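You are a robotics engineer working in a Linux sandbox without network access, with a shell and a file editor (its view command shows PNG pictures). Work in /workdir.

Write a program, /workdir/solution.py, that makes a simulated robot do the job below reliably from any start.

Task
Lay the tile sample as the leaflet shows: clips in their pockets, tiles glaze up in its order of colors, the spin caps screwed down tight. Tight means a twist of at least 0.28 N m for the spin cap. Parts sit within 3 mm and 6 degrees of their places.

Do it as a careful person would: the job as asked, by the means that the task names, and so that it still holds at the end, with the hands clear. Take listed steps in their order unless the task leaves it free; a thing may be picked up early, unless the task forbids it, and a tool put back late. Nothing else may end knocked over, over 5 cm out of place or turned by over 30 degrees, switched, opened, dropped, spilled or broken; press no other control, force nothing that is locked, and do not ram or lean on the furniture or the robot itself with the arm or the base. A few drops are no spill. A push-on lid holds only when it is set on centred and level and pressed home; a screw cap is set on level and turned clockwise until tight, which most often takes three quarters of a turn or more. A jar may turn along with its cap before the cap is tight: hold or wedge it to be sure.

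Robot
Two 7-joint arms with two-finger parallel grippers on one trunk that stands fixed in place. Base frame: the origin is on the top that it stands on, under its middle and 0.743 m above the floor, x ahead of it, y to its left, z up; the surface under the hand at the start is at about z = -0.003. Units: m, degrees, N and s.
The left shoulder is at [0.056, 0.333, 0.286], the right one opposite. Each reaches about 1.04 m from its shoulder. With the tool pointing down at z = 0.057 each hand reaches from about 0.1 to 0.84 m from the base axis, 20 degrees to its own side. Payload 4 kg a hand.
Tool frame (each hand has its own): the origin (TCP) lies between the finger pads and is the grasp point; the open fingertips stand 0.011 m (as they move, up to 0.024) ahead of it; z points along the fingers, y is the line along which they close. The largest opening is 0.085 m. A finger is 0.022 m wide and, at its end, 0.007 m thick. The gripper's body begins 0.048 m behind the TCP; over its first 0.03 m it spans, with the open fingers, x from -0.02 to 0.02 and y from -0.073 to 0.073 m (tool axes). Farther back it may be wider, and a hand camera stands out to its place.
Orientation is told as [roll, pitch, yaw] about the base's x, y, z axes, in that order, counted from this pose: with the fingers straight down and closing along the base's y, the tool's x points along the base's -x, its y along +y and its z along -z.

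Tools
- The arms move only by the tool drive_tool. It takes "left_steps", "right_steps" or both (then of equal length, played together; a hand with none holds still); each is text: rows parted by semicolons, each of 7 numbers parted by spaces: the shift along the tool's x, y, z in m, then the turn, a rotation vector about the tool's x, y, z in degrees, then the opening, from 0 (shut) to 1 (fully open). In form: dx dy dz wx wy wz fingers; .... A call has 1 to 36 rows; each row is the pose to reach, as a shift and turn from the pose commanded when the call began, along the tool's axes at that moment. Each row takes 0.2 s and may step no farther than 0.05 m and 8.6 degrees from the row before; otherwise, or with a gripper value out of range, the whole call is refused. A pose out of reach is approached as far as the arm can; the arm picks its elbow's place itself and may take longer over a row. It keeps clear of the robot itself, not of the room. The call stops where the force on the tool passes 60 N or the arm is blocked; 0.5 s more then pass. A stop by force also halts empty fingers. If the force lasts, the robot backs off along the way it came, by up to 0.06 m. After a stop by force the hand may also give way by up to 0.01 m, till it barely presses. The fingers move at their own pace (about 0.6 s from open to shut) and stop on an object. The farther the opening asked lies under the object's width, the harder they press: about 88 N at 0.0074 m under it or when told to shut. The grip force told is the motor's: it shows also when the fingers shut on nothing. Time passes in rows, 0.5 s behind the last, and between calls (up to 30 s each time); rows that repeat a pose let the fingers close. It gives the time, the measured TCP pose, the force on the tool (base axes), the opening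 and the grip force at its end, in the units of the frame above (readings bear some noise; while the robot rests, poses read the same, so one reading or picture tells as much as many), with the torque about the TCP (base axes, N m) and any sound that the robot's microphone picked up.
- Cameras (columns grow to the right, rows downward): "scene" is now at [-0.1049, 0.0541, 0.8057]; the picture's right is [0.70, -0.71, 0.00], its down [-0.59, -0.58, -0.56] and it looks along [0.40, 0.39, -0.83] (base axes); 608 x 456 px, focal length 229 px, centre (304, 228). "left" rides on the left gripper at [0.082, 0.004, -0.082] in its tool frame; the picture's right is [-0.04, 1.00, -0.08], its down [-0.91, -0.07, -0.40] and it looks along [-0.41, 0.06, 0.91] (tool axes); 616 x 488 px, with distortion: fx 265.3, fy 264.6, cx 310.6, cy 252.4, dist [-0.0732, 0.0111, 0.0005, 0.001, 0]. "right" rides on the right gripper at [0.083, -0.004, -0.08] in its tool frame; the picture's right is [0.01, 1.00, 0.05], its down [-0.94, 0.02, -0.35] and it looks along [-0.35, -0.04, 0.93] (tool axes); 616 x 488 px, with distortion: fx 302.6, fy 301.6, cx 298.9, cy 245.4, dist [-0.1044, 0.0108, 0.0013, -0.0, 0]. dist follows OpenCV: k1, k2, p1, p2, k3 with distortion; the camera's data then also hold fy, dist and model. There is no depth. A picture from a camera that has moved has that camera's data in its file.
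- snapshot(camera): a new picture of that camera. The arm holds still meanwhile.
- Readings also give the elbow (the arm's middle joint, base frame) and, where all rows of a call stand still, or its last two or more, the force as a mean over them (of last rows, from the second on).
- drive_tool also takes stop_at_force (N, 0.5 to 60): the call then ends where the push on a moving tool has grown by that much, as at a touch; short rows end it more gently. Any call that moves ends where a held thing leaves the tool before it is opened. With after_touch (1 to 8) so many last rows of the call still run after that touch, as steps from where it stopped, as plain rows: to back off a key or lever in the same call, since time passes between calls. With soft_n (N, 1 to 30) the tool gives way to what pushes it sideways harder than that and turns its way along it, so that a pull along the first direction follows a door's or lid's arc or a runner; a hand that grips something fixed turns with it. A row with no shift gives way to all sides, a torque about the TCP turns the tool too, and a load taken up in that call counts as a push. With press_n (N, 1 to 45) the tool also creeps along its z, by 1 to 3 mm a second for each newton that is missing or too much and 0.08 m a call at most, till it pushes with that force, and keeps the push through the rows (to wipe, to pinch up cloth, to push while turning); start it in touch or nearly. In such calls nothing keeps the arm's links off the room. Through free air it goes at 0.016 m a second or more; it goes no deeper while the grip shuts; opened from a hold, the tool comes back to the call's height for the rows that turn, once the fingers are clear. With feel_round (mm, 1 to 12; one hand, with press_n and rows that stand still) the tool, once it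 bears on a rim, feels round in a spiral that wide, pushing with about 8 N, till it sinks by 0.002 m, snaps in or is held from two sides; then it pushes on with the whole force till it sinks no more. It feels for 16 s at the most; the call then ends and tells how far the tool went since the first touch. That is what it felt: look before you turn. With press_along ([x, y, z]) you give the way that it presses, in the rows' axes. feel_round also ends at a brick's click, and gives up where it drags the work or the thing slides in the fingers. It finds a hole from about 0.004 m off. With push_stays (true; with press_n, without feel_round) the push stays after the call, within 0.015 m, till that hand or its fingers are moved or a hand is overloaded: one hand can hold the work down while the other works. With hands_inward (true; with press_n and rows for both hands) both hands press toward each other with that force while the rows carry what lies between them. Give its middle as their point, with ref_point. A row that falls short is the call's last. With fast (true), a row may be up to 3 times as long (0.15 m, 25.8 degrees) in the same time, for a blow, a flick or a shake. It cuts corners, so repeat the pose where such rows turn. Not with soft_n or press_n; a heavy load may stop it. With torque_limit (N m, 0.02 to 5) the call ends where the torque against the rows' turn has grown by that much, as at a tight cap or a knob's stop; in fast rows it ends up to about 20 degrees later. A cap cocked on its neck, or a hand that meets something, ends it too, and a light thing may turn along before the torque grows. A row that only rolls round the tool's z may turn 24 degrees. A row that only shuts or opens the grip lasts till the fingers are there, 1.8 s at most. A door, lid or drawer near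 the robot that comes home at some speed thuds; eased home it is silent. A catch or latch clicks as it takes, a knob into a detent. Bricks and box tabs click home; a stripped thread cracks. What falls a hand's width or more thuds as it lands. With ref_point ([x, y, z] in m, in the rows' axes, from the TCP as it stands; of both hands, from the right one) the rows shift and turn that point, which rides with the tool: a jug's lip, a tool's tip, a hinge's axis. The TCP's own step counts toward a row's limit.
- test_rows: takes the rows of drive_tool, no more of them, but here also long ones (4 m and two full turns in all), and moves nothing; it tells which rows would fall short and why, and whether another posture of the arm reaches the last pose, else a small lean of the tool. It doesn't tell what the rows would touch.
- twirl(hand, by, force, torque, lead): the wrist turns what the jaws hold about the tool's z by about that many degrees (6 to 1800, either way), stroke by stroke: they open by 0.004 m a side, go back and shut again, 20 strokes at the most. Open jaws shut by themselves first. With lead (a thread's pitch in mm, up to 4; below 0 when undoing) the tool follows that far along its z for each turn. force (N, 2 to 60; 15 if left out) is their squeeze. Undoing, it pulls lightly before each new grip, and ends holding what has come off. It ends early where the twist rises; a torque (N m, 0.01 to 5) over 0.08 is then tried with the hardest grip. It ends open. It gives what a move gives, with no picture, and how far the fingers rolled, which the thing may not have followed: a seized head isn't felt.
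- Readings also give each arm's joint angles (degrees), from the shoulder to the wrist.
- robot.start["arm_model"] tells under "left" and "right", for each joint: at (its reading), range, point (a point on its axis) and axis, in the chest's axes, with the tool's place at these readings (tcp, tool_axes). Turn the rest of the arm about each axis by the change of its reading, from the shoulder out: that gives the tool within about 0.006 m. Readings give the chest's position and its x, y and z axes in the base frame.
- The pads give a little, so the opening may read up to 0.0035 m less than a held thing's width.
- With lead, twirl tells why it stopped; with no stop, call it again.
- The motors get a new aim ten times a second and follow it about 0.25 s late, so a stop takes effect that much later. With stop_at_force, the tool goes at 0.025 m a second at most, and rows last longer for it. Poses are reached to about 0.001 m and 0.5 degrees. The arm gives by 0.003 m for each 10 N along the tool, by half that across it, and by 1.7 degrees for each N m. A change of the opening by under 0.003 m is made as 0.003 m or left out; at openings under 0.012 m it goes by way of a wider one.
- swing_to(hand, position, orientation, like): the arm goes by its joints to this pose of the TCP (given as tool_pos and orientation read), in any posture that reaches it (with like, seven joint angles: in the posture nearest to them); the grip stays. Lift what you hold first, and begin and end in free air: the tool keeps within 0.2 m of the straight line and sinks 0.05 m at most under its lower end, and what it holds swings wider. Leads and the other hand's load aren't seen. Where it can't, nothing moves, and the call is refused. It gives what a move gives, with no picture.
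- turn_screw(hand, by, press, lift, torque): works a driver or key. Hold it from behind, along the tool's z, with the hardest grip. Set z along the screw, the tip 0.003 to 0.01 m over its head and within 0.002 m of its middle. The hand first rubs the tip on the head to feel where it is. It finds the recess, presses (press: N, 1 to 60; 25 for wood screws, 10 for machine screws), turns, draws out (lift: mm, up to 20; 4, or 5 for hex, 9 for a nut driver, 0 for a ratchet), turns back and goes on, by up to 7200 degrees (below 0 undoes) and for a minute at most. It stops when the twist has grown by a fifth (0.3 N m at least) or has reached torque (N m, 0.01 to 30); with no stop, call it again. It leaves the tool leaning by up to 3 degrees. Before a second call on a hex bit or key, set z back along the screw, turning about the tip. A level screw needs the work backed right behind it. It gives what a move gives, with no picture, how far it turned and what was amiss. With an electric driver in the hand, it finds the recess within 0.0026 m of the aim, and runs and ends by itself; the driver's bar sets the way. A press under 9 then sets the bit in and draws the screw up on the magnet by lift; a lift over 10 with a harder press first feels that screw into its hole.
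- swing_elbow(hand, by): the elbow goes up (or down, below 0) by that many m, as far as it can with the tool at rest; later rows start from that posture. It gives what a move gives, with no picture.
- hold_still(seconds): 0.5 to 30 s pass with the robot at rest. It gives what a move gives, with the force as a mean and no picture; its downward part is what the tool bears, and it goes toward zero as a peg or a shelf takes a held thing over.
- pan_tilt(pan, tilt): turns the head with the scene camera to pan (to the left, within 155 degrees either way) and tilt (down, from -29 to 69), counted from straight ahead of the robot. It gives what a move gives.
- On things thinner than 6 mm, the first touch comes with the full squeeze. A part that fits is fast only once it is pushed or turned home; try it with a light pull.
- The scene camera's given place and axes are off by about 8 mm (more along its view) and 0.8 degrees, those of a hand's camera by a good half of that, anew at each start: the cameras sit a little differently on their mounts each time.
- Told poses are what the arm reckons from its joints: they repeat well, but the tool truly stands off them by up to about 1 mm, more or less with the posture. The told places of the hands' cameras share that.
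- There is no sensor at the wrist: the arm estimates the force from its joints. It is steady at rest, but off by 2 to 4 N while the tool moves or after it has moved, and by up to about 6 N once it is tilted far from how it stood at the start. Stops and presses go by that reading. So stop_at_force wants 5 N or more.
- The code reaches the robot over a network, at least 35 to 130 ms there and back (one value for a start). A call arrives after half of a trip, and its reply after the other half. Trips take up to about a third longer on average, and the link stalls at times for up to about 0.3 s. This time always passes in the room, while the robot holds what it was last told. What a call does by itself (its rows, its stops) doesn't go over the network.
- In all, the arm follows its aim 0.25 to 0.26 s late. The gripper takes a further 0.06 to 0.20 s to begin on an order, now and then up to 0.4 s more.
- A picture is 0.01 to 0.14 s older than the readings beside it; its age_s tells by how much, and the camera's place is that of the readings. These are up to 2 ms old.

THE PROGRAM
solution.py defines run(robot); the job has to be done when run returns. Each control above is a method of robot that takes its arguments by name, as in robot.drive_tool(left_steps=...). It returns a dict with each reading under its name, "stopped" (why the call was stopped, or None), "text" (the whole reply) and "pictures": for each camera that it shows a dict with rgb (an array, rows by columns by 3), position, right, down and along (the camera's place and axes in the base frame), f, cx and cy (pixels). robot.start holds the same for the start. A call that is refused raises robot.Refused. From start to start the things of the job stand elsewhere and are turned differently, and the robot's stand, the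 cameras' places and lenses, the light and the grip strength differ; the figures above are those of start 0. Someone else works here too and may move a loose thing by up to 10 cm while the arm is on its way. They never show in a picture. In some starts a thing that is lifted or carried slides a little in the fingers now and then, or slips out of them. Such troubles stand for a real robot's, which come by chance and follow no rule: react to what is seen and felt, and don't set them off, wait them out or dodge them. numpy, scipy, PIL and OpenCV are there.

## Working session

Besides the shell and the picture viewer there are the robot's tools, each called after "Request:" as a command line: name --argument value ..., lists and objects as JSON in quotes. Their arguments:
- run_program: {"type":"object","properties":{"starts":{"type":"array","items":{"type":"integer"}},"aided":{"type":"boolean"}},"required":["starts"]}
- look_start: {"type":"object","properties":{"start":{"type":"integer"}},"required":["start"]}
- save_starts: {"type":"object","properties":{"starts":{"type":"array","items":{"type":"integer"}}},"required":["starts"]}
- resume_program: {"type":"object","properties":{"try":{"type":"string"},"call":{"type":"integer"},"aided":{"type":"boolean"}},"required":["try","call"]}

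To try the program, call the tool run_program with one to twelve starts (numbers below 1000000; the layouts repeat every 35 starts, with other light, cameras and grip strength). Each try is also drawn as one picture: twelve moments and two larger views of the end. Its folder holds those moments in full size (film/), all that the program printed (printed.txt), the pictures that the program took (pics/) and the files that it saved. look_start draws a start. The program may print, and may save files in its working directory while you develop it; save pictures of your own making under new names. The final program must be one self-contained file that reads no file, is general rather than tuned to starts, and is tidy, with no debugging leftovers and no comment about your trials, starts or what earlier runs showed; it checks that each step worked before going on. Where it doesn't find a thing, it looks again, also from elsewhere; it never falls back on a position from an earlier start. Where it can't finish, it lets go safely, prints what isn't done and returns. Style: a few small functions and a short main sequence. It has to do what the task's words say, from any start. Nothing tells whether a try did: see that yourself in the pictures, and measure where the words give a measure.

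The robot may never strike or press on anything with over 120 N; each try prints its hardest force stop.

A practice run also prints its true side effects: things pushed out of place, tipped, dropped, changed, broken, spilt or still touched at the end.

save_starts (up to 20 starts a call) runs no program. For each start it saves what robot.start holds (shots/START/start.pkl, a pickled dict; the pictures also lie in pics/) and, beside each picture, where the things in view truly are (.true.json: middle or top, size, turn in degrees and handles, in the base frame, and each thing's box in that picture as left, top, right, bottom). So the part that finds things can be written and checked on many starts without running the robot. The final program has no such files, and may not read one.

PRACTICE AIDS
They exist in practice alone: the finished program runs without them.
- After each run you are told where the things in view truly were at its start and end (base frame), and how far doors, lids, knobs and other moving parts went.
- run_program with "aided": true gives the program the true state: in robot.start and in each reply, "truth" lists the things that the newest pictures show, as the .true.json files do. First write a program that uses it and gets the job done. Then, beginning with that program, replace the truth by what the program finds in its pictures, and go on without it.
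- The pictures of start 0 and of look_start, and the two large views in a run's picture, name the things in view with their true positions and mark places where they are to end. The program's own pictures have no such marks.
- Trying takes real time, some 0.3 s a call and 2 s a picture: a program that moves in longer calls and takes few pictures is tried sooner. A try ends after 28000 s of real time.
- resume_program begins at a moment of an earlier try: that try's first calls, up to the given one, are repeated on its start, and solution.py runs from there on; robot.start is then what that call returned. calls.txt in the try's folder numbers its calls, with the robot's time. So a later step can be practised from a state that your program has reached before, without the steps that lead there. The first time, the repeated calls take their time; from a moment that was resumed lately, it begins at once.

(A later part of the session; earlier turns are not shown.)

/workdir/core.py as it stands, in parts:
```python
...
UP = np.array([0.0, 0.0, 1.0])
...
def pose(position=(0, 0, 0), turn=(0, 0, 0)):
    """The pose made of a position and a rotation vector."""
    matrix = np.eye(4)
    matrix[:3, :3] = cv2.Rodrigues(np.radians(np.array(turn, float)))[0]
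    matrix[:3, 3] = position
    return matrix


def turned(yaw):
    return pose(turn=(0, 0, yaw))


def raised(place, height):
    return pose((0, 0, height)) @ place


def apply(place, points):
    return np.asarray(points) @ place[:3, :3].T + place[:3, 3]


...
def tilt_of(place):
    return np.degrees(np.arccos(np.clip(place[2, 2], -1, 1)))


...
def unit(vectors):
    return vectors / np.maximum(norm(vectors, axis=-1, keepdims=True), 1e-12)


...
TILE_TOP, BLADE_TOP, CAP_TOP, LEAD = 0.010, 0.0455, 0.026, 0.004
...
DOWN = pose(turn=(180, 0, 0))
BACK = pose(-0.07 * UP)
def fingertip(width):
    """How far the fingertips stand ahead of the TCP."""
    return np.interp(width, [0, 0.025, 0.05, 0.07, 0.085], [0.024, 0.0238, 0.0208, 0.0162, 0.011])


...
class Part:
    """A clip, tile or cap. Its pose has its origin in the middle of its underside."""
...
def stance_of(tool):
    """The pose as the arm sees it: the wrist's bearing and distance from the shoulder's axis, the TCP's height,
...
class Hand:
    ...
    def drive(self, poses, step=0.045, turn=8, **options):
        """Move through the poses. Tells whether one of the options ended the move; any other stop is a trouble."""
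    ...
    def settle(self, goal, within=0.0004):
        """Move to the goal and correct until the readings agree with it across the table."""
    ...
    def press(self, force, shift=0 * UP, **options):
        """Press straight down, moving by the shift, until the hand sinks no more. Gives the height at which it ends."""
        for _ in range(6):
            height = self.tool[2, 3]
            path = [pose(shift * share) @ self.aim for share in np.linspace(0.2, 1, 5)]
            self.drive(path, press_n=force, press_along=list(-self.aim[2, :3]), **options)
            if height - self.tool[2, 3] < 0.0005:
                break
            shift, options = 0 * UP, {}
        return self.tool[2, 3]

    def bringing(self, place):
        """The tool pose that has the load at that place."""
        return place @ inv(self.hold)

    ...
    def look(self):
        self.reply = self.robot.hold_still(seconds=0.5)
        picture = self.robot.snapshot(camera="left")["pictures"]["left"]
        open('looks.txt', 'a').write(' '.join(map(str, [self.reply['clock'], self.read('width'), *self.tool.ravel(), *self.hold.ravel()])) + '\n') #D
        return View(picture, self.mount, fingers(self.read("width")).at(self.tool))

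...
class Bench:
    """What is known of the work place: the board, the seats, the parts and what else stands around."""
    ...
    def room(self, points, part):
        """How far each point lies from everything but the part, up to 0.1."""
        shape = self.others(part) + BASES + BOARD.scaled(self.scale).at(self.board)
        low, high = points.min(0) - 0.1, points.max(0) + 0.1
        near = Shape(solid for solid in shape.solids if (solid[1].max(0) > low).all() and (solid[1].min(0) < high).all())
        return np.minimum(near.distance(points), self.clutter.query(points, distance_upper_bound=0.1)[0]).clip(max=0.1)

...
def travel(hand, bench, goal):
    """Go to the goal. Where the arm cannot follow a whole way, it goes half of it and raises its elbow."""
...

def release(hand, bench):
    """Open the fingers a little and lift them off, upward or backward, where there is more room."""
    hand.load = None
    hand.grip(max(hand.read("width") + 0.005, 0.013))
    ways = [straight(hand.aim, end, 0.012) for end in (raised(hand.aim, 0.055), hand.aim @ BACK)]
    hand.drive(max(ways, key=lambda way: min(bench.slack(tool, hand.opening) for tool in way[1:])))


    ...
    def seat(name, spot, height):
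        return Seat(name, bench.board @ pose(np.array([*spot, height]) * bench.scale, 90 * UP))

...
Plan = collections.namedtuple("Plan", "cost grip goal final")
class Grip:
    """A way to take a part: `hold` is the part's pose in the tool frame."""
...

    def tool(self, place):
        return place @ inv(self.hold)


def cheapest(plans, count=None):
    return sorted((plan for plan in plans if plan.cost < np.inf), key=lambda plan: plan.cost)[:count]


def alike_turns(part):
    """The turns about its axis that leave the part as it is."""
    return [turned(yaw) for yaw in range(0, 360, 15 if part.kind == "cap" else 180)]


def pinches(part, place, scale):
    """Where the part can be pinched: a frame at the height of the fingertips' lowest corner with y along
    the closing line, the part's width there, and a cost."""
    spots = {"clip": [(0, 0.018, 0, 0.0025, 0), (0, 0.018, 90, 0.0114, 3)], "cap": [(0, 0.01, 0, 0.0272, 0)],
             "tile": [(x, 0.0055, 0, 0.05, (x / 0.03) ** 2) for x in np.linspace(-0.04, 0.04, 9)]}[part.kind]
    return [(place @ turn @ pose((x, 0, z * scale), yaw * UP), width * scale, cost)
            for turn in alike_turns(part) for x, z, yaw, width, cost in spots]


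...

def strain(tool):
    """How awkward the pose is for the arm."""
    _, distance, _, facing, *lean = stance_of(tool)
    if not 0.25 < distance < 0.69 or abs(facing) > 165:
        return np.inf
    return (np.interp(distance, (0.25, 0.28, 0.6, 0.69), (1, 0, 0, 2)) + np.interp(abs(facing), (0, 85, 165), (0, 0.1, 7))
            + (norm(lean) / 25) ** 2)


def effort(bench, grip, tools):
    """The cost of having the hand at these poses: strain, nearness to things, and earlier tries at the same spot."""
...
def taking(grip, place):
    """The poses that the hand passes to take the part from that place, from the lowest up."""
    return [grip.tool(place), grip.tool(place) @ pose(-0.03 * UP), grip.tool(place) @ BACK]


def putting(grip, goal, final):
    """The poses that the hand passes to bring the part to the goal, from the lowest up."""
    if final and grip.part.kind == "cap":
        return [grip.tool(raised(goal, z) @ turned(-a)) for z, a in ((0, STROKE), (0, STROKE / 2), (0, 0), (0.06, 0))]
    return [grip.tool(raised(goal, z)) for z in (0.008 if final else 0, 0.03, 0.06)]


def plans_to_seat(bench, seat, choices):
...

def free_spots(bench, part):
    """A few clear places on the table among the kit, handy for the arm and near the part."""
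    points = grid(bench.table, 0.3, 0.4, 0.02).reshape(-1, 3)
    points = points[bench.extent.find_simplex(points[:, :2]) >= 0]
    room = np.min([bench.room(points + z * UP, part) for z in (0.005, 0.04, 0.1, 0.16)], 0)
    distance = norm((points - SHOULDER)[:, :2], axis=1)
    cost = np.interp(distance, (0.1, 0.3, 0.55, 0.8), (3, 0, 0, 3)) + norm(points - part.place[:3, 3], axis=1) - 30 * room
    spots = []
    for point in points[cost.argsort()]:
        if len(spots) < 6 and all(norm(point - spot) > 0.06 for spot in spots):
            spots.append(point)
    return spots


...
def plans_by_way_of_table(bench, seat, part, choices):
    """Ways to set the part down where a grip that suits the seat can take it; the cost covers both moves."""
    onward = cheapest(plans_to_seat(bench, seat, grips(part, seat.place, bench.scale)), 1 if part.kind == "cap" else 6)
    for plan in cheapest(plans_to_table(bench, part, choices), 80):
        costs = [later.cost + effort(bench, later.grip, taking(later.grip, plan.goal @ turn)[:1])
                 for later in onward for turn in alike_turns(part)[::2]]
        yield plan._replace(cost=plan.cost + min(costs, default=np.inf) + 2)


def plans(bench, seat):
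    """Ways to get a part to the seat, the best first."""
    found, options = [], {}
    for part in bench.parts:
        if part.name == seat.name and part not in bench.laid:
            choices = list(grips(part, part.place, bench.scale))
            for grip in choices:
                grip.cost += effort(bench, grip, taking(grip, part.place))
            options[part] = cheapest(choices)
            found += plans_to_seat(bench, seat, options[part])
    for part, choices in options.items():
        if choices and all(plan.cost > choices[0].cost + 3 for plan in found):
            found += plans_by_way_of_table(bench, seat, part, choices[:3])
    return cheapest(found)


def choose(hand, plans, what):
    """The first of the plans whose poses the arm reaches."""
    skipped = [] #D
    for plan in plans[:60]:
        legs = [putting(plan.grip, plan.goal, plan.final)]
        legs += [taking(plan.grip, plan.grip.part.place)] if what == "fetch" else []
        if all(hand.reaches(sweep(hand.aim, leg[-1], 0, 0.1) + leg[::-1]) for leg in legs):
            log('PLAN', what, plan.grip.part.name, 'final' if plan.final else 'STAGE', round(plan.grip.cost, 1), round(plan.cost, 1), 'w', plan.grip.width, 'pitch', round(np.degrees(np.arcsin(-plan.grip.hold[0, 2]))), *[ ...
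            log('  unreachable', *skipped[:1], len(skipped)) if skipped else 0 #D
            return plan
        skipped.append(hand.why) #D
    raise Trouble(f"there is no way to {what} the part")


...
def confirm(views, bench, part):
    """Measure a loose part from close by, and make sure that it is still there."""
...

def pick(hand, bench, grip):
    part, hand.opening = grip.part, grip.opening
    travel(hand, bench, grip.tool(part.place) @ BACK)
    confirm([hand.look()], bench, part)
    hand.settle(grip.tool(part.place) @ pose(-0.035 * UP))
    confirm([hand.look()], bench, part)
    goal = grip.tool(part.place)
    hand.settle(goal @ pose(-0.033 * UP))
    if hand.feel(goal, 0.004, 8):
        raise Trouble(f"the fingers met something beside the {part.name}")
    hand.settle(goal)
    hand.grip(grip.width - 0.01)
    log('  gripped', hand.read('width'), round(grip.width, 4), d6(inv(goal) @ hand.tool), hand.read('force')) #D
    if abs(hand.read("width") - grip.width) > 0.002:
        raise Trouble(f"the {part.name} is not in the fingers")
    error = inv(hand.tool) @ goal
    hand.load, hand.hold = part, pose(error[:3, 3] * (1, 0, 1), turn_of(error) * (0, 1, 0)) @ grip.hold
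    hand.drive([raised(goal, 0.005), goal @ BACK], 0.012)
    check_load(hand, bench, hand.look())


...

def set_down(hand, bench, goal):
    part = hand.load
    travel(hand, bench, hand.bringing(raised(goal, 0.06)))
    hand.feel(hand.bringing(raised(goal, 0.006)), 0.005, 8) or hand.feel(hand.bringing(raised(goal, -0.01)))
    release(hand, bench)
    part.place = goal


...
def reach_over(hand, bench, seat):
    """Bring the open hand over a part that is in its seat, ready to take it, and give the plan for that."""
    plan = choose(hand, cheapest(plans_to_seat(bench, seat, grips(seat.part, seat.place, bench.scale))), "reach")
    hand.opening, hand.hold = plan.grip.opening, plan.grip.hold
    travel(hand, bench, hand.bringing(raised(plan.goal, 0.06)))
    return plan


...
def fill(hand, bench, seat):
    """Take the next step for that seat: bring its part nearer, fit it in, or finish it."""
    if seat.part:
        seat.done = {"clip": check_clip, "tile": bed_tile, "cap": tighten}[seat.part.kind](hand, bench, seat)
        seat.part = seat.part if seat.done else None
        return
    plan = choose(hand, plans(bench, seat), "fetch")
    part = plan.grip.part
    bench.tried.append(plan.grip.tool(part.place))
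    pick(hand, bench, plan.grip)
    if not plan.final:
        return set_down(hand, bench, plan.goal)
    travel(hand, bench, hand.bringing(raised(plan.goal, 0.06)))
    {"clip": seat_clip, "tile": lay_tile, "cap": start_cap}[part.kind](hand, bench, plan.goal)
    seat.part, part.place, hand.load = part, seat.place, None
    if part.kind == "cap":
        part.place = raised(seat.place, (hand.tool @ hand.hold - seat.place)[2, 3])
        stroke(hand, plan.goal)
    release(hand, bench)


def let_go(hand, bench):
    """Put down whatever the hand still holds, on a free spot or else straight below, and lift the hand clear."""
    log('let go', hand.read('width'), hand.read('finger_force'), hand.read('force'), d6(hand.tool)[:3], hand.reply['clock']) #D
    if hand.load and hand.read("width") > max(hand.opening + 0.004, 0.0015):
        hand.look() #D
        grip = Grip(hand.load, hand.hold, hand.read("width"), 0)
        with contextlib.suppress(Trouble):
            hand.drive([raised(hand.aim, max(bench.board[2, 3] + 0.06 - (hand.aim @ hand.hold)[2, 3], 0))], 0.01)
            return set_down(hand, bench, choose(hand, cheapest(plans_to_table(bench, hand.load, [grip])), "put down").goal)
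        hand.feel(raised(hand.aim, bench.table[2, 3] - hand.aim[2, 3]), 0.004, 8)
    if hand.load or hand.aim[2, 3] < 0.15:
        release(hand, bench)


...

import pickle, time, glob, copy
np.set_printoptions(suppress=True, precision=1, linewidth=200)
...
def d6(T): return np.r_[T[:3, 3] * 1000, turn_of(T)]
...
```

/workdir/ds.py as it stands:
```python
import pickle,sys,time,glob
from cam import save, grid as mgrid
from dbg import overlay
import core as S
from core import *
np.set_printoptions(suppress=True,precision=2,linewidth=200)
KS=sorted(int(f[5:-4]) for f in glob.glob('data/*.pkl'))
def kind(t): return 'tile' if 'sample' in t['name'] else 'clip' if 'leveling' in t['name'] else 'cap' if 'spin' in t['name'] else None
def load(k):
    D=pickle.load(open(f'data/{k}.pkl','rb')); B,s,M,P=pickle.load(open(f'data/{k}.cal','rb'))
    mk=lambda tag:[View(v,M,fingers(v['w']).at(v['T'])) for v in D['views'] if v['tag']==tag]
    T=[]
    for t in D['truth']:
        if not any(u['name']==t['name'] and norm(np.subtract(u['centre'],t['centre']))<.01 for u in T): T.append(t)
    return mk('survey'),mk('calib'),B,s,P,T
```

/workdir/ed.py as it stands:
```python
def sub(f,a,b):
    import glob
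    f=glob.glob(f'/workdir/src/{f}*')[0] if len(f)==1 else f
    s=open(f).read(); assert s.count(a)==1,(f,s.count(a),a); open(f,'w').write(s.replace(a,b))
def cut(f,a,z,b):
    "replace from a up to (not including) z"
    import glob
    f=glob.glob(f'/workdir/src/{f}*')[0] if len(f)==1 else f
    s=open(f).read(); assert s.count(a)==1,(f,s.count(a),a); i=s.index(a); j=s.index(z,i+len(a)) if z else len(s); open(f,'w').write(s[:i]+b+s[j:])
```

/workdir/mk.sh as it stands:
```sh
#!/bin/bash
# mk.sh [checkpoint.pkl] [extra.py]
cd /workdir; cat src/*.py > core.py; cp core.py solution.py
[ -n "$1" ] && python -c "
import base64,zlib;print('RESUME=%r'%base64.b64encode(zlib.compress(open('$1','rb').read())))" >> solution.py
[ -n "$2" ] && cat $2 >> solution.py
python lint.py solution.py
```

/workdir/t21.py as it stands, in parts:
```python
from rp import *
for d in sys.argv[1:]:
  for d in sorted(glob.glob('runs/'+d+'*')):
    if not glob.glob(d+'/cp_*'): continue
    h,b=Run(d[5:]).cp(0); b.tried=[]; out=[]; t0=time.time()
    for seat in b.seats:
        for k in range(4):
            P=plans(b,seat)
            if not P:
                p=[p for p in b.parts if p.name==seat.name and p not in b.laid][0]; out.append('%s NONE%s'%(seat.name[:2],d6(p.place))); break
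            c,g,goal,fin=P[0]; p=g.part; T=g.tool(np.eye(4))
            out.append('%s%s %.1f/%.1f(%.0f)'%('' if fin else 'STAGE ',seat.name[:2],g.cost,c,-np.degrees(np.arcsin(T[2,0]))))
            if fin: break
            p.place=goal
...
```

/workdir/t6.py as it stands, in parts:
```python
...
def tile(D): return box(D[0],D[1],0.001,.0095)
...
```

```bash
cd /workdir && cat > e3.py <<'E'
from ed import *
cut('h','''    def tool(self, place):''','def cheapest','''    def tool(self, place):
        return place @ inv(self.hold)

    @functools.cached_property
    def stoop(self):
        """How a clip or cap that is held from the side leans as it is set down, to fall the rest of the way upright."""
        lean = tilt_of(self.hold @ DOWN)
        angle = lean - 28 if lean > 47 and self.part.kind != "tile" else 0
        tilted = pose(turn=angle * unit(np.cross(UP, self.hold[2, :3])))
        return raised(tilted, -apply(tilted, self.part.skin)[:, 2].min())


''')
cut('h','def pinches','def strain','''def pinches(part, place):
    """Where the part can be pinched: frames at the height of the fingertips' lowest corner with y along
    the closing line, each with the part's width there and a cost."""
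    if part.kind == "tile":
        return [(pose((x, 0, 0.0055)), 0.05, (x / 0.03) ** 2) for x in np.linspace(-0.04, 0.04, 9)]
    if tilt_of(place) > 150:
        return [(raised(DOWN, 0.012), 0.04 if part.kind == "cap" else 0.032, 0)]
    sides = [(0, 0.0272, 0)] if part.kind == "cap" else [(0, 0.0025, 0), (90, 0.0125, 3)]
    spots = [(x, 0, 0.007) for x in (-0.011, -0.007, 0.007, 0.011)] if tilt_of(place) > 45 else [(0, 0, 0.01 if part.kind == "cap" else 0.018)]
    return [(turned(yaw) @ pose(spot), width, cost) for yaw, width, cost in sides for spot in spots]


def grips(part, frames, scale):
    for (frame, width, cost), turn, pitch in itertools.product(frames, alike_turns(part), range(-65, 66, 5)):
        rise = 0.011 * (np.cos(np.radians(pitch)) + abs(np.sin(np.radians(pitch))))
        tool = frame @ pose(rise * UP, (0, pitch, 0)) @ DOWN @ pose((0.011 - fingertip(width * scale)) * UP)
        yield Grip(part, inv(turn @ raised(tool, frame[2, 3] * (scale - 1))), width * scale, cost)


''')
sub('h','''    return [grip.tool(raised(goal, z)) for z in (0.008 if final else 0, 0.03, 0.06)]
''','''    return [grip.tool(raised(goal if final else goal @ grip.stoop, z)) for z in (0.008 * final, 0.03, 0.06)]


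def takes(bench, part, place, frames):
    """The grips at those frames that can take the part from that place, the best first."""
    choices = list(grips(part, frames, bench.scale))
    for grip in choices:
        grip.cost += effort(bench, grip, taking(grip, place))
    return cheapest(choices)
''')
sub('h','''    onward = cheapest(plans_to_seat(bench, seat, grips(part, seat.place, bench.scale)), 1 if part.kind == "cap" else 6)''',
'''    onward = plans_at_seat(bench, seat, part)[:1 if part.kind == "cap" else 6]''')
sub('h','def free_spots','''def plans_at_seat(bench, seat, part):
    return cheapest(plans_to_seat(bench, seat, grips(part, pinches(part, seat.place), bench.scale)))


def free_spots''')
cut('h','def plans(bench','def choose','''def plans_to_drag(bench, tile):
    """Ways to draw a tile that cannot be pinched where it lies into the open, under the fingertips."""
    touches = takes(bench, tile, tile.place, [(pose(TILE_TOP * UP, yaw * UP), 0, 0) for yaw in range(0, 180, 20)])
    for yaw, length in itertools.product(range(0, 360, 30), (0.04, 0.08)):
        way = [pose(apply(turned(yaw), (length * share, 0, 0))) @ tile.place for share in (1, 0.6, 0.2)]
        if min(bench.room(apply(place, tile.skin), tile).min() for place in way) > 0.002:
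            for later, grip in itertools.product(takes(bench, tile, way[0], pinches(tile, way[0])[1::3])[:1], touches[:8]):
                yield Plan(later.cost + grip.cost + effort(bench, grip, [grip.tool(place) for place in way]), grip, way[0], False)


def plans(bench, seat):
    """Ways to get a part to the seat, the best first."""
    options = {part: takes(bench, part, part.place, pinches(part, part.place))
               for part in bench.parts if part.name == seat.name and part not in bench.laid}
    found = list(plans_to_seat(bench, seat, itertools.chain(*options.values())))
    for part, choices in options.items():
        if part.kind == "tile" and all(grip.cost > 9 for grip in choices):
            found += plans_to_drag(bench, part)
        if choices and all(plan.cost > choices[0].cost + 3 for plan in found):
            found += plans_by_way_of_table(bench, seat, part, choices[:3])
    return cheapest(found)


''')
sub('i','cheapest(plans_to_seat(bench, seat, grips(seat.part, seat.place, bench.scale)))','plans_at_seat(bench, seat, seat.part)')
cut('i','def pick','''    hand.settle(grip.tool(part.place) @ pose(-0.035 * UP))''','''def approach(hand, bench, grip):
    """Bring the fingers close to the part, measuring it on the way, and give the pose that takes it."""
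    part, hand.opening = grip.part, grip.opening
    travel(hand, bench, grip.tool(part.place) @ BACK)
    confirm([hand.look()], bench, part)
''')
sub('i','''    goal = grip.tool(part.place)
    hand.settle(goal @ pose(-0.033 * UP))
''','''    return grip.tool(part.place)


def drag(hand, bench, plan):
    hand.drive([raised(approach(hand, bench, plan.grip), 0.006)], 0.005)
    hand.press(8)
    hand.press(8, (plan.goal - plan.grip.part.place)[:3, 3])
    release(hand, bench)
    plan.grip.part.place = plan.goal


def pick(hand, bench, grip):
    part, goal = grip.part, approach(hand, bench, grip)
    hand.settle(goal @ pose(-0.033 * UP))
''')
cut('i','def set_down','''    travel(hand, bench, hand.bringing(raised(goal, 0.06)))
    hand.feel''','''def set_down(hand, bench, plan):
    goal = plan.goal @ plan.grip.stoop
''')
sub('i','''    release(hand, bench)
    part.place = goal
''','''    release(hand, bench)
    plan.grip.part.place = plan.goal
''')
sub('i','''    pick(hand, bench, plan.grip)
''','''    if plan.grip.width == 0:
        return drag(hand, bench, plan)
    pick(hand, bench, plan.grip)
''')
sub('i','return set_down(hand, bench, plan.goal)','return set_down(hand, bench, plan)')
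sub('i','"put down").goal)','"put down"))')
sub('f','np.linspace(0.2, 1, 5)]','np.linspace(0, 1, 5 + int(norm(shift) / 0.005))]')
E
python e3.py; ./mk.sh; cat > t24.py <<'E'
from ds import *
for kd,B,P in pickle.load(open('bad.pkl','rb')):
    b=Bench(); b.board=B; p=Part(kd,P,1); b.parts=[p]; t0=time.time(); Q=cheapest(plans_to_drag(b,p))
    print(d6(P)[[0,1,5]].round(),d6(B)[:2].round(),*([len(Q),round(Q[0].cost,1),d6(Q[0].goal)[:2].round(),stance_of(Q[0].grip.tool(P))[3:].round()] if Q else ['NONE']),round(time.time()-t0))
E
python t24.py; python t21.py 026_start41 026_start38
```

```text
unused ['glob']
[ 76. 127.  50.] [322.  64.] 50 8.1 [116.  57.] [ 46. -18.  17.] 2
[ 57.  94. 146.] [332.  43.] 46 9.8 [126. 134.] [ 60. -26.  15.] 2
[ 70. 133.  66.] [315.  -3.] 51 4.9 [150. 133.] [23. -6. 14.] 2
[ 53. 171.  51.] [308.  92.] 40 4.1 [-27. 171.] [-28.  14.  26.] 2
[ 109.  115. -114.] [353.  41.] 78 1.2 [189. 115.] [ 3. -0. 10.] 2
[  69.  179. -124.] [327.   6.] 46 6.6 [ -1. 219.] [ 19. -11.  33.] 2
[ 49. 190.  77.] [322.  64.] 16 6.2 [129. 190.] [16. -7. 24.] 1
[ 42. 163.  63.] [322.  64.] 26 4.6 [-28. 203.] [-31.  16.  26.] 2
[101. 222.  62.] [353. 102.] 63 4.8 [170. 182.] [-4.  2. 30.] 2
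[ 35. 172.  55.] [299.  99.] 65 3.5 [-45. 172.] [-25.  11.  23.] 2
[ 54. 135.  63.] [299.  99.] 18 8.2 [-15. 175.] [-43.  14.  15.] 1
[85. 98. 89.] [332.  43.] 66 3.5 [154. 138.] [ 62. -22.  12.] 2
[ 76. 130.  85.] [333.   0.] 56 1.4 [156. 130.] [22. -6. 14.] 2
[130. 232.  51.] [361.   7.] 97 5.3 [210. 232.] [ 2. -1. 30.] 2
[ 134.  259. -120.] [340.  41.] 91 5.3 [174. 189.] [ 2. -1. 30.] 2
[  5. 138. -80.] [284.  23.] 26 6.5 [-75. 138.] [-35.  12.  16.] 2
[ 84. 193.  50.] [340.  41.] 85 5.0 [  4. 193.] [14. -7. 29.] 2
[  82.  180. -129.] [284.  23.] 70 5.7 [  2. 180.] [17. -7. 24.] 2
[  73.  161. -108.] [353.  41.] 69 3.9 [143. 201.] [21. -9. 23.] 2
41 cl 0.0/0.1(-0) cl 0.0/0.1(-0) cl 0.1/0.2(-0) gr 8.0/8.2(-5) wh 0.1/0.2(-0) or 0.3/0.4(5) bl 0.3/0.4(5) ca 0.0/0.1(-0) ca 0.1/0.2(-0) ca 0.4/0.8(-10) 26s 7907
38 cl 1.3/2.4(20) cl 1.7/4.0(30) cl 5.4/9.9(35) gr 0.0/0.2(-0) wh 0.1/0.2(-0) or 0.4/1.6(15) bl 5.7/9.9(40) ca 0.0/0.1(-0) ca 0.0/0.2(5) ca 1.1/2.0(15) 30s 2322
```

```bash
cd /workdir && cat > e4.py <<'E'
from ed import *
sub('h','''        if min(bench.room(apply(place, tile.skin), tile).min() for place in way) > 0.002:''','''        room = min(bench.room(apply(place, tile.skin), tile).min() for place in way)
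        if room > 0.002 and bench.extent.find_simplex(way[0][:2, 3]) >= 0:''')
sub('z','import pickle, time, glob, copy','import pickle, time, copy')
E
python e4.py; ./mk.sh
```

```text
(no output)
```

Request:
run_program --starts '[37,38,39,41,42,45,47,48]' --aided true

```text
start 37: the program ran to its end; ended at 1426 s after 1098 calls; force stops 1, the hardest at 60 N; side effects: none; picture: runs/027_start37/film.png
truly, at the start (base frame, m): green sample tile middle [0.534, 0.27, 0.001], turned -160.0 degrees; white sample tile middle [0.149, 0.264, 0.001], turned 74.0 degrees; orange sample tile middle [0.279, 0.287, 0.001], turned 65.0 degrees; blue sample tile middle [0.4, 0.2, 0.001], turned -104.0 degrees; leveling clip middle [0.203, 0.0, 0.017], turned 119.0 degrees; leveling clip middle [0.181, -0.11, 0.017], turned 23.0 degrees; leveling clip middle [0.454, -0.232, 0.017], turned 105.0 degrees; spin cap middle [0.337, -0.137, 0.008], turned 58.0 degrees; spin cap middle [0.137, -0.042, 0.008], turned -13.0 degrees; spin cap middle [0.298, -0.277, 0.008], turned 63.0 degrees; tile leaflet middle [0.63, -0.017, 0.125], turned -95.0 degrees; gooseneck spout middle [0.436, -0.402, 0.103], turned 175.0 degrees; soap pump middle [0.33, -0.425, 0.041], turned -165.0 degrees; blue valve cartridge middle [0.266, -0.44, 0.035], turned -95.0 degrees; red valve cartridge middle [0.207, -0.435, 0.035], turned -95.0 degrees
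truly, at the end (base frame, m): green sample tile middle [0.438, 0.002, 0.014], turned 85.0 degrees; white sample tile middle [0.389, 0.005, 0.014], turned 87.0 degrees; orange sample tile middle [0.338, 0.01, 0.014], turned -96.0 degrees; blue sample tile middle [0.288, 0.015, 0.014], turned -95.0 degrees; leveling clip middle [0.416, 0.04, 0.029], turned 82.0 degrees; leveling clip middle [0.359, -0.03, 0.029], turned 82.0 degrees; leveling clip middle [0.316, 0.05, 0.029], turned 81.0 degrees; spin cap middle [0.416, 0.04, 0.031], turned 6.0 degrees; spin cap middle [0.359, -0.03, 0.031], turned -118.0 degrees; spin cap middle [0.316, 0.05, 0.031], turned 14.0 degrees; tile leaflet middle [0.63, -0.017, 0.125], turned -95.0 degrees; bonnet nut middle [0.198, -0.582, 0.004], turned -98.0 degrees; gooseneck spout middle [0.436, -0.402, 0.103], turned 175.0 degrees; soap pump middle [0.33, -0.425, 0.041], turned -165.0 degrees; red valve cartridge middle [0.207, -0.435, 0.035], turned -95.0 degrees; blue valve cartridge middle [0.266, -0.44, 0.035], turned -95.0 degrees
Looking again, as the cap is not in its seat.
Looking again, as the cap is not in its seat.
The tile sample is laid and the caps are tight.

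start 38: the program ran to its end; ended at 1427 s after 1018 calls; force stops 0; side effects: none; picture: runs/027_start38/film.png
truly, at the start (base frame, m): green sample tile middle [0.309, 0.639, 0.001], turned -101.0 degrees; white sample tile middle [0.417, 0.589, 0.001], turned -76.0 degrees; orange sample tile middle [0.145, 0.566, 0.001], turned 0.0 degrees; blue sample tile middle [0.05, 0.452, 0.001], turned 9.0 degrees; leveling clip middle [0.116, 0.263, 0.02], turned -164.0 degrees; leveling clip middle [0.189, 0.213, 0.02], turned 90.0 degrees; leveling clip middle [0.182, 0.305, 0.02], turned -155.0 degrees; spin cap middle [0.307, 0.151, 0.01], turned 142.0 degrees; spin cap middle [0.317, 0.211, 0.01], turned 120.0 degrees; spin cap middle [0.463, 0.143, 0.01], turned 59.0 degrees; gooseneck spout middle [0.473, -0.004, 0.103], turned -175.0 degrees; soap pump middle [0.374, -0.045, 0.041], turned -155.0 degrees; blue valve cartridge middle [0.314, -0.072, 0.035], turned -85.0 degrees; red valve cartridge middle [0.254, -0.078, 0.035], turned -85.0 degrees; tile leaflet middle [0.601, 0.393, 0.135], turned -85.0 degrees; bonnet nut middle [0.226, -0.188, 0.004], turned -59.0 degrees
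truly, at the end (base frame, m): green sample tile middle [0.412, 0.393, 0.016], turned -85.0 degrees; white sample tile middle [0.356, 0.388, 0.016], turned -84.0 degrees; orange sample tile middle [0.301, 0.383, 0.016], turned 94.0 degrees; blue sample tile middle [0.243, 0.379, 0.016], turned 95.0 degrees; leveling clip middle [0.268, 0.423, 0.033], turned -89.0 degrees; leveling clip middle [0.38, 0.432, 0.033], turned -87.0 degrees; leveling clip middle [0.331, 0.344, 0.033], turned -88.0 degrees; spin cap middle [0.331, 0.344, 0.035], turned 102.0 degrees; spin cap middle [0.38, 0.432, 0.035], turned 90.0 degrees; spin cap middle [0.268, 0.423, 0.035], turned -78.0 degrees; tile leaflet middle [0.601, 0.393, 0.135], turned -85.0 degrees; spout ring middle [0.318, -0.614, 0.006], turned -85.0 degrees; trim bell middle [0.408, -0.606, 0.013], turned -85.0 degrees
Looking again, as the cap is not in its seat.
Looking again, as the cap is not in its seat.
The tile sample is laid and the caps are tight.

start 39: the program ran to its end; ended at 1437 s after 1128 calls; force stops 0; side effects: none; picture: runs/027_start39/film.png
truly, at the start (base frame, m): green sample tile middle [0.117, 0.241, 0.003], turned -3.0 degrees; white sample tile middle [0.271, 0.312, 0.003], turned -81.0 degrees; orange sample tile middle [0.363, 0.307, 0.003], turned -94.0 degrees; blue sample tile middle [0.434, 0.277, 0.003], turned 85.0 degrees; leveling clip middle [0.188, -0.172, 0.022], turned 124.0 degrees; leveling clip middle [0.33, -0.229, 0.022], turned -111.0 degrees; leveling clip middle [0.139, 0.045, 0.022], turned 63.0 degrees; spin cap middle [0.446, -0.16, 0.011], turned 123.0 degrees; spin cap middle [0.434, -0.069, 0.011], turned 6.0 degrees; spin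 cap middle [0.252, -0.174, 0.011], turned -128.0 degrees; tile leaflet middle [0.592, 0.078, 0.137], turned -87.0 degrees; gooseneck spout middle [0.455, -0.331, 0.105], turned -177.0 degrees; soap pump middle [0.354, -0.369, 0.043], turned -157.0 degrees; blue valve cartridge middle [0.293, -0.393, 0.037], turned -87.0 degrees
truly, at the end (base frame, m): green sample tile middle [0.408, 0.069, 0.018], turned 93.0 degrees; white sample tile middle [0.352, 0.065, 0.018], turned -85.0 degrees; orange sample tile middle [0.296, 0.062, 0.018], turned -89.0 degrees; blue sample tile middle [0.241, 0.06, 0.018], turned 94.0 degrees; leveling clip middle [0.377, 0.108, 0.034], turned 91.0 degrees; leveling clip middle [0.326, 0.022, 0.034], turned -90.0 degrees; leveling clip middle [0.267, 0.103, 0.034], turned 93.0 degrees; spin cap middle [0.267, 0.103, 0.045], turned -171.0 degrees; spin cap middle [0.326, 0.022, 0.037], turned 14.0 degrees; spin cap middle [0.377, 0.108, 0.037], turned -126.0 degrees; tile leaflet middle [0.592, 0.078, 0.137], turned -87.0 degrees; bonnet nut middle [0.221, -0.542, 0.006], turned -51.0 degrees; red valve cartridge middle [0.233, -0.397, 0.037], turned -87.0 degrees; blue valve cartridge middle [0.293, -0.393, 0.037], turned -87.0 degrees
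Looking again, as the green tile has slipped.
Looking again, as the cap is not in its seat.
Looking again, as the cap is not in its seat.
Looking again, as the cap is not in its seat.
Not in place: cap

start 41: the program ran to its end; ended at 1215 s after 1066 calls; force stops 0; side effects: none; picture: runs/027_start41/film.png
truly, at the start (base frame, m): green sample tile middle [0.103, 0.061, 0.004], turned 71.0 degrees; white sample tile middle [0.372, 0.157, 0.004], turned -99.0 degrees; orange sample tile middle [0.262, 0.192, 0.004], turned 178.0 degrees; blue sample tile middle [0.466, 0.234, 0.004], turned 76.0 degrees; leveling clip middle [0.258, -0.142, 0.021], turned 129.0 degrees; leveling clip middle [0.354, -0.174, 0.021], turned 42.0 degrees; leveling clip middle [0.291, -0.207, 0.021], turned 136.0 degrees; spin cap middle [0.04, -0.192, 0.011], turned -113.0 degrees; spin cap middle [0.188, -0.161, 0.011], turned 97.0 degrees; spin cap middle [0.401, -0.241, 0.011], turned 51.0 degrees; gooseneck spout middle [0.394, -0.414, 0.107], turned 175.0 degrees; soap pump middle [0.289, -0.439, 0.044], turned -165.0 degrees; tile leaflet middle [0.584, -0.027, 0.133], turned -95.0 degrees; blue valve cartridge middle [0.225, -0.455, 0.038], turned -95.0 degrees; red valve cartridge middle [0.166, -0.45, 0.038], turned -95.0 degrees
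truly, at the end (base frame, m): green sample tile middle [0.392, -0.011, 0.018], turned 86.0 degrees; white sample tile middle [0.342, -0.008, 0.018], turned -93.0 degrees; orange sample tile middle [0.291, -0.004, 0.018], turned 85.0 degrees; blue sample tile middle [0.241, 0.0, 0.018], turned 86.0 degrees; leveling clip middle [0.37, 0.028, 0.032], turned 83.0 degrees; leveling clip middle [0.269, 0.035, 0.032], turned 85.0 degrees; leveling clip middle [0.314, -0.043, 0.032], turned 83.0 degrees; spin cap middle [0.314, -0.043, 0.045], turned 69.0 degrees; spin cap middle [0.37, 0.028, 0.035], turned -120.0 degrees; spin cap middle [0.401, -0.241, 0.011], turned 51.0 degrees; tile leaflet middle [0.584, -0.027, 0.133], turned -95.0 degrees; gooseneck spout middle [0.394, -0.414, 0.107], turned 175.0 degrees; soap pump middle [0.289, -0.439, 0.044], turned -165.0 degrees; bonnet nut middle [0.136, -0.576, 0.007], turned -52.0 degrees; blue valve cartridge middle [0.225, -0.455, 0.038], turned -95.0 degrees; red valve cartridge middle [0.166, -0.45, 0.038], turned -95.0 degrees
Looking again, as there is no clear way for the hand.
Looking again, as the cap is not in its seat.
Looking again, as the cap is not in its seat.
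Looking again, as the cap is not in its seat.
Not in place: cap, cap

start 42: the program ran to its end; ended at 1277 s after 1027 calls; force stops 0; side effects: none; picture: runs/027_start42/film.png
truly, at the start (base frame, m): green sample tile middle [0.342, 0.318, 0.0], turned -92.0 degrees; white sample tile middle [0.13, 0.172, 0.0], turned 33.0 degrees; orange sample tile middle [0.52, 0.243, 0.0], turned -108.0 degrees; blue sample tile middle [0.425, 0.268, 0.0], turned -92.0 degrees; leveling clip middle [0.229, -0.184, 0.016], turned 179.0 degrees; leveling clip middle [0.224, 0.029, 0.016], turned 27.0 degrees; leveling clip middle [0.357, -0.186, 0.016], turned -68.0 degrees; spin cap middle [0.076, -0.131, 0.007], turned 49.0 degrees; spin cap middle [0.283, -0.056, 0.007], turned 162.0 degrees; spin cap middle [0.252, -0.098, 0.007], turned -172.0 degrees; tile leaflet middle [0.641, -0.007, 0.121], turned -97.0 degrees; gooseneck spout middle [0.426, -0.372, 0.103], turned 173.0 degrees; soap pump middle [0.32, -0.392, 0.04], turned -167.0 degrees; blue valve cartridge middle [0.256, -0.407, 0.034], turned -97.0 degrees
truly, at the end (base frame, m): green sample tile middle [0.436, 0.028, 0.015], turned -97.0 degrees; white sample tile middle [0.388, 0.036, 0.015], turned -97.0 degrees; orange sample tile middle [0.337, 0.043, 0.013], turned 84.0 degrees; blue sample tile middle [0.288, 0.048, 0.013], turned -97.0 degrees; leveling clip middle [0.416, 0.07, 0.028], turned 82.0 degrees; leveling clip middle [0.317, 0.082, 0.027], turned -97.0 degrees; leveling clip middle [0.358, 0.002, 0.027], turned -99.0 degrees; spin cap middle [0.416, 0.07, 0.031], turned -66.0 degrees; spin cap middle [0.283, -0.056, 0.007], turned 162.0 degrees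; spin cap middle [0.358, 0.002, 0.035], turned -92.0 degrees; tile leaflet middle [0.641, -0.007, 0.121], turned -97.0 degrees; bonnet nut middle [0.136, -0.506, 0.003], turned -39.0 degrees; gooseneck spout middle [0.426, -0.372, 0.103], turned 173.0 degrees; soap pump middle [0.32, -0.392, 0.04], turned -167.0 degrees; red valve cartridge middle [0.196, -0.4, 0.034], turned -97.0 degrees; blue valve cartridge middle [0.256, -0.407, 0.034], turned -97.0 degrees
Looking again, as stopped in row 7 (left hand): the held thing left the tool; the commanded pose is now the measured one.
Looking again, as the cap is not in its seat.
Looking again, as the cap is not in its seat.
Looking again, as the cap is not in its seat.
Not in place: cap, cap

start 45: the program ran to its end; ended at 724 s after 550 calls; force stops 0; side effects: none; picture: runs/027_start45/film.png
truly, at the start (base frame, m): green sample tile middle [0.393, 0.268, -0.002], turned 97.0 degrees; white sample tile middle [0.46, 0.283, -0.002], turned -83.0 degrees; orange sample tile middle [0.3, 0.321, -0.002], turned 72.0 degrees; blue sample tile middle [0.112, 0.238, -0.002], turned -172.0 degrees; leveling clip middle [0.216, -0.067, 0.015], turned -172.0 degrees; leveling clip middle [0.321, -0.134, 0.015], turned -153.0 degrees; leveling clip middle [0.202, -0.155, 0.015], turned 27.0 degrees; spin cap middle [0.16, 0.082, 0.006], turned -157.0 degrees; spin cap middle [0.306, -0.223, 0.006], turned 24.0 degrees; spin cap middle [0.389, -0.186, 0.006], turned -118.0 degrees; gooseneck spout middle [0.506, -0.297, 0.101], turned -174.0 degrees; soap pump middle [0.408, -0.341, 0.038], turned -154.0 degrees; tile leaflet middle [0.621, 0.135, 0.12], turned -83.0 degrees; blue valve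 cartridge middle [0.348, -0.369, 0.032], turned -84.0 degrees; red valve cartridge middle [0.289, -0.376, 0.032], turned -84.0 degrees
truly, at the end (base frame, m): green sample tile middle [0.427, 0.098, 0.012], turned 95.0 degrees; white sample tile middle [0.495, 0.195, -0.002], turned -83.0 degrees; orange sample tile middle [0.3, 0.321, -0.002], turned 72.0 degrees; blue sample tile middle [0.112, 0.238, -0.002], turned -172.0 degrees; leveling clip middle [0.398, 0.133, 0.026], turned 96.0 degrees; leveling clip middle [0.298, 0.122, 0.026], turned 96.0 degrees; leveling clip middle [0.357, 0.052, 0.026], turned 97.0 degrees; spin cap middle [0.16, 0.082, 0.006], turned -157.0 degrees; spin cap middle [0.306, -0.223, 0.006], turned 24.0 degrees; spin cap middle [0.389, -0.186, 0.006], turned -118.0 degrees; tile leaflet middle [0.622, 0.135, 0.12], turned -83.0 degrees; bonnet nut middle [0.342, -0.5, 0.001], turned -114.0 degrees
Looking again, as stopped in row 7 (left hand): the held thing left the tool; the commanded pose is now the measured one.
Looking again, as there is no way to fetch the part.
Looking again, as there is no way to fetch the part.
Looking again, as there is no way to fetch the part.
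Not in place: white tile, orange tile, blue tile, cap, cap, cap

start 47: the program ran to its end; ended at 1469 s after 1052 calls; force stops 0; side effects: none; picture: runs/027_start47/film.png
truly, at the start (base frame, m): green sample tile middle [0.29, 0.301, 0.004], turned -80.0 degrees; white sample tile middle [0.092, 0.189, 0.004], turned 11.0 degrees; orange sample tile middle [0.461, 0.259, 0.004], turned -96.0 degrees; blue sample tile middle [0.384, 0.254, 0.004], turned -98.0 degrees; leveling clip middle [0.117, -0.171, 0.022], turned -5.0 degrees; leveling clip middle [0.15, 0.001, 0.022], turned 7.0 degrees; leveling clip middle [0.143, 0.058, 0.022], turned -31.0 degrees; spin cap middle [0.433, -0.165, 0.012], turned -121.0 degrees; spin cap middle [0.223, -0.102, 0.012], turned -154.0 degrees; spin cap middle [0.406, -0.234, 0.012], turned -101.0 degrees; tile leaflet middle [0.605, 0.02, 0.136], turned -92.0 degrees; gooseneck spout middle [0.431, -0.375, 0.106], turned 178.0 degrees; soap pump middle [0.327, -0.404, 0.044], turned -162.0 degrees; blue valve cartridge middle [0.264, -0.422, 0.038], turned -92.0 degrees
truly, at the end (base frame, m): green sample tile middle [0.418, 0.028, 0.018], turned -92.0 degrees; white sample tile middle [0.364, 0.029, 0.018], turned -91.0 degrees; orange sample tile middle [0.309, 0.031, 0.018], turned -93.0 degrees; blue sample tile middle [0.255, 0.033, 0.018], turned -92.0 degrees; leveling clip middle [0.392, 0.068, 0.034], turned -95.0 degrees; leveling clip middle [0.335, -0.01, 0.034], turned -95.0 degrees; leveling clip middle [0.284, 0.072, 0.034], turned -96.0 degrees; spin cap middle [0.335, -0.01, 0.036], turned 135.0 degrees; spin cap middle [0.392, 0.068, 0.036], turned 135.0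 degrees; spin cap middle [0.284, 0.072, 0.036], turned 125.0 degrees; tile leaflet middle [0.605, 0.02, 0.136], turned -92.0 degrees; bonnet nut middle [0.184, -0.49, 0.007], turned -105.0 degrees; gooseneck spout middle [0.431, -0.375, 0.106], turned 178.0 degrees; red valve cartridge middle [0.204, -0.42, 0.038], turned -92.0 degrees; soap pump middle [0.327, -0.404, 0.044], turned -162.0 degrees; blue valve cartridge middle [0.264, -0.422, 0.038], turned -92.0 degrees
Looking again, as the cap is not in its seat.
Looking again, as the cap is not in its seat.
The tile sample is laid and the caps are tight.

start 48: the program ran to its end; ended at 1034 s after 875 calls; force stops 0; side effects: none; picture: runs/027_start48/film.png
truly, at the start (base frame, m): green sample tile middle [0.227, 0.318, -0.003], turned -41.0 degrees; white sample tile middle [0.376, 0.241, -0.003], turned -98.0 degrees; orange sample tile middle [0.459, 0.231, -0.003], turned -103.0 degrees; blue sample tile middle [0.085, 0.116, -0.003], turned 139.0 degrees; leveling clip middle [0.425, -0.159, 0.015], turned 130.0 degrees; leveling clip middle [0.177, -0.023, 0.015], turned 163.0 degrees; leveling clip middle [0.138, -0.218, 0.015], turned 16.0 degrees; spin cap middle [0.183, -0.142, 0.005], turned 57.0 degrees; spin cap middle [0.301, -0.174, 0.005], turned 10.0 degrees; spin cap middle [0.109, -0.121, 0.005], turned 47.0 degrees; gooseneck spout middle [0.393, -0.382, 0.099], turned 174.0 degrees; tile leaflet middle [0.595, -0.027, 0.131], turned -97.0 degrees; soap pump middle [0.288, -0.404, 0.037], turned -166.0 degrees; blue valve cartridge middle [0.223, -0.418, 0.031], turned -96.0 degrees
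truly, at the end (base frame, m): green sample tile middle [0.406, 0.019, 0.011], turned -96.0 degrees; white sample tile middle [0.353, 0.025, 0.011], turned -95.0 degrees; orange sample tile middle [0.301, 0.031, 0.011], turned -98.0 degrees; blue sample tile middle [0.249, 0.036, 0.011], turned 84.0 degrees; leveling clip middle [0.323, -0.011, 0.027], turned 81.0 degrees; leveling clip middle [0.384, 0.062, 0.027], turned 81.0 degrees; leveling clip middle [0.279, 0.072, 0.027], turned -96.0 degrees; spin cap middle [0.384, 0.062, 0.029], turned -161.0 degrees; spin cap middle [0.323, -0.011, 0.036], turned 91.0 degrees; spin cap middle [0.109, -0.121, 0.005], turned 47.0 degrees; tile leaflet middle [0.595, -0.027, 0.131], turned -97.0 degrees; gooseneck spout middle [0.393, -0.382, 0.099], turned 174.0 degrees; bonnet nut middle [0.195, -0.557, 0.0], turned -47.0 degrees; soap pump middle [0.288, -0.404, 0.037], turned -166.0 degrees; blue valve cartridge middle [0.223, -0.418, 0.031], turned -96.0 degrees; red valve cartridge middle [0.164, -0.412, 0.031], turned -96.0 degrees
Looking again, as the cap is not in its seat.
Looking again, as the cap is not in its seat.
Looking again, as the cap is not in its seat.
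Not in place: cap, cap
```

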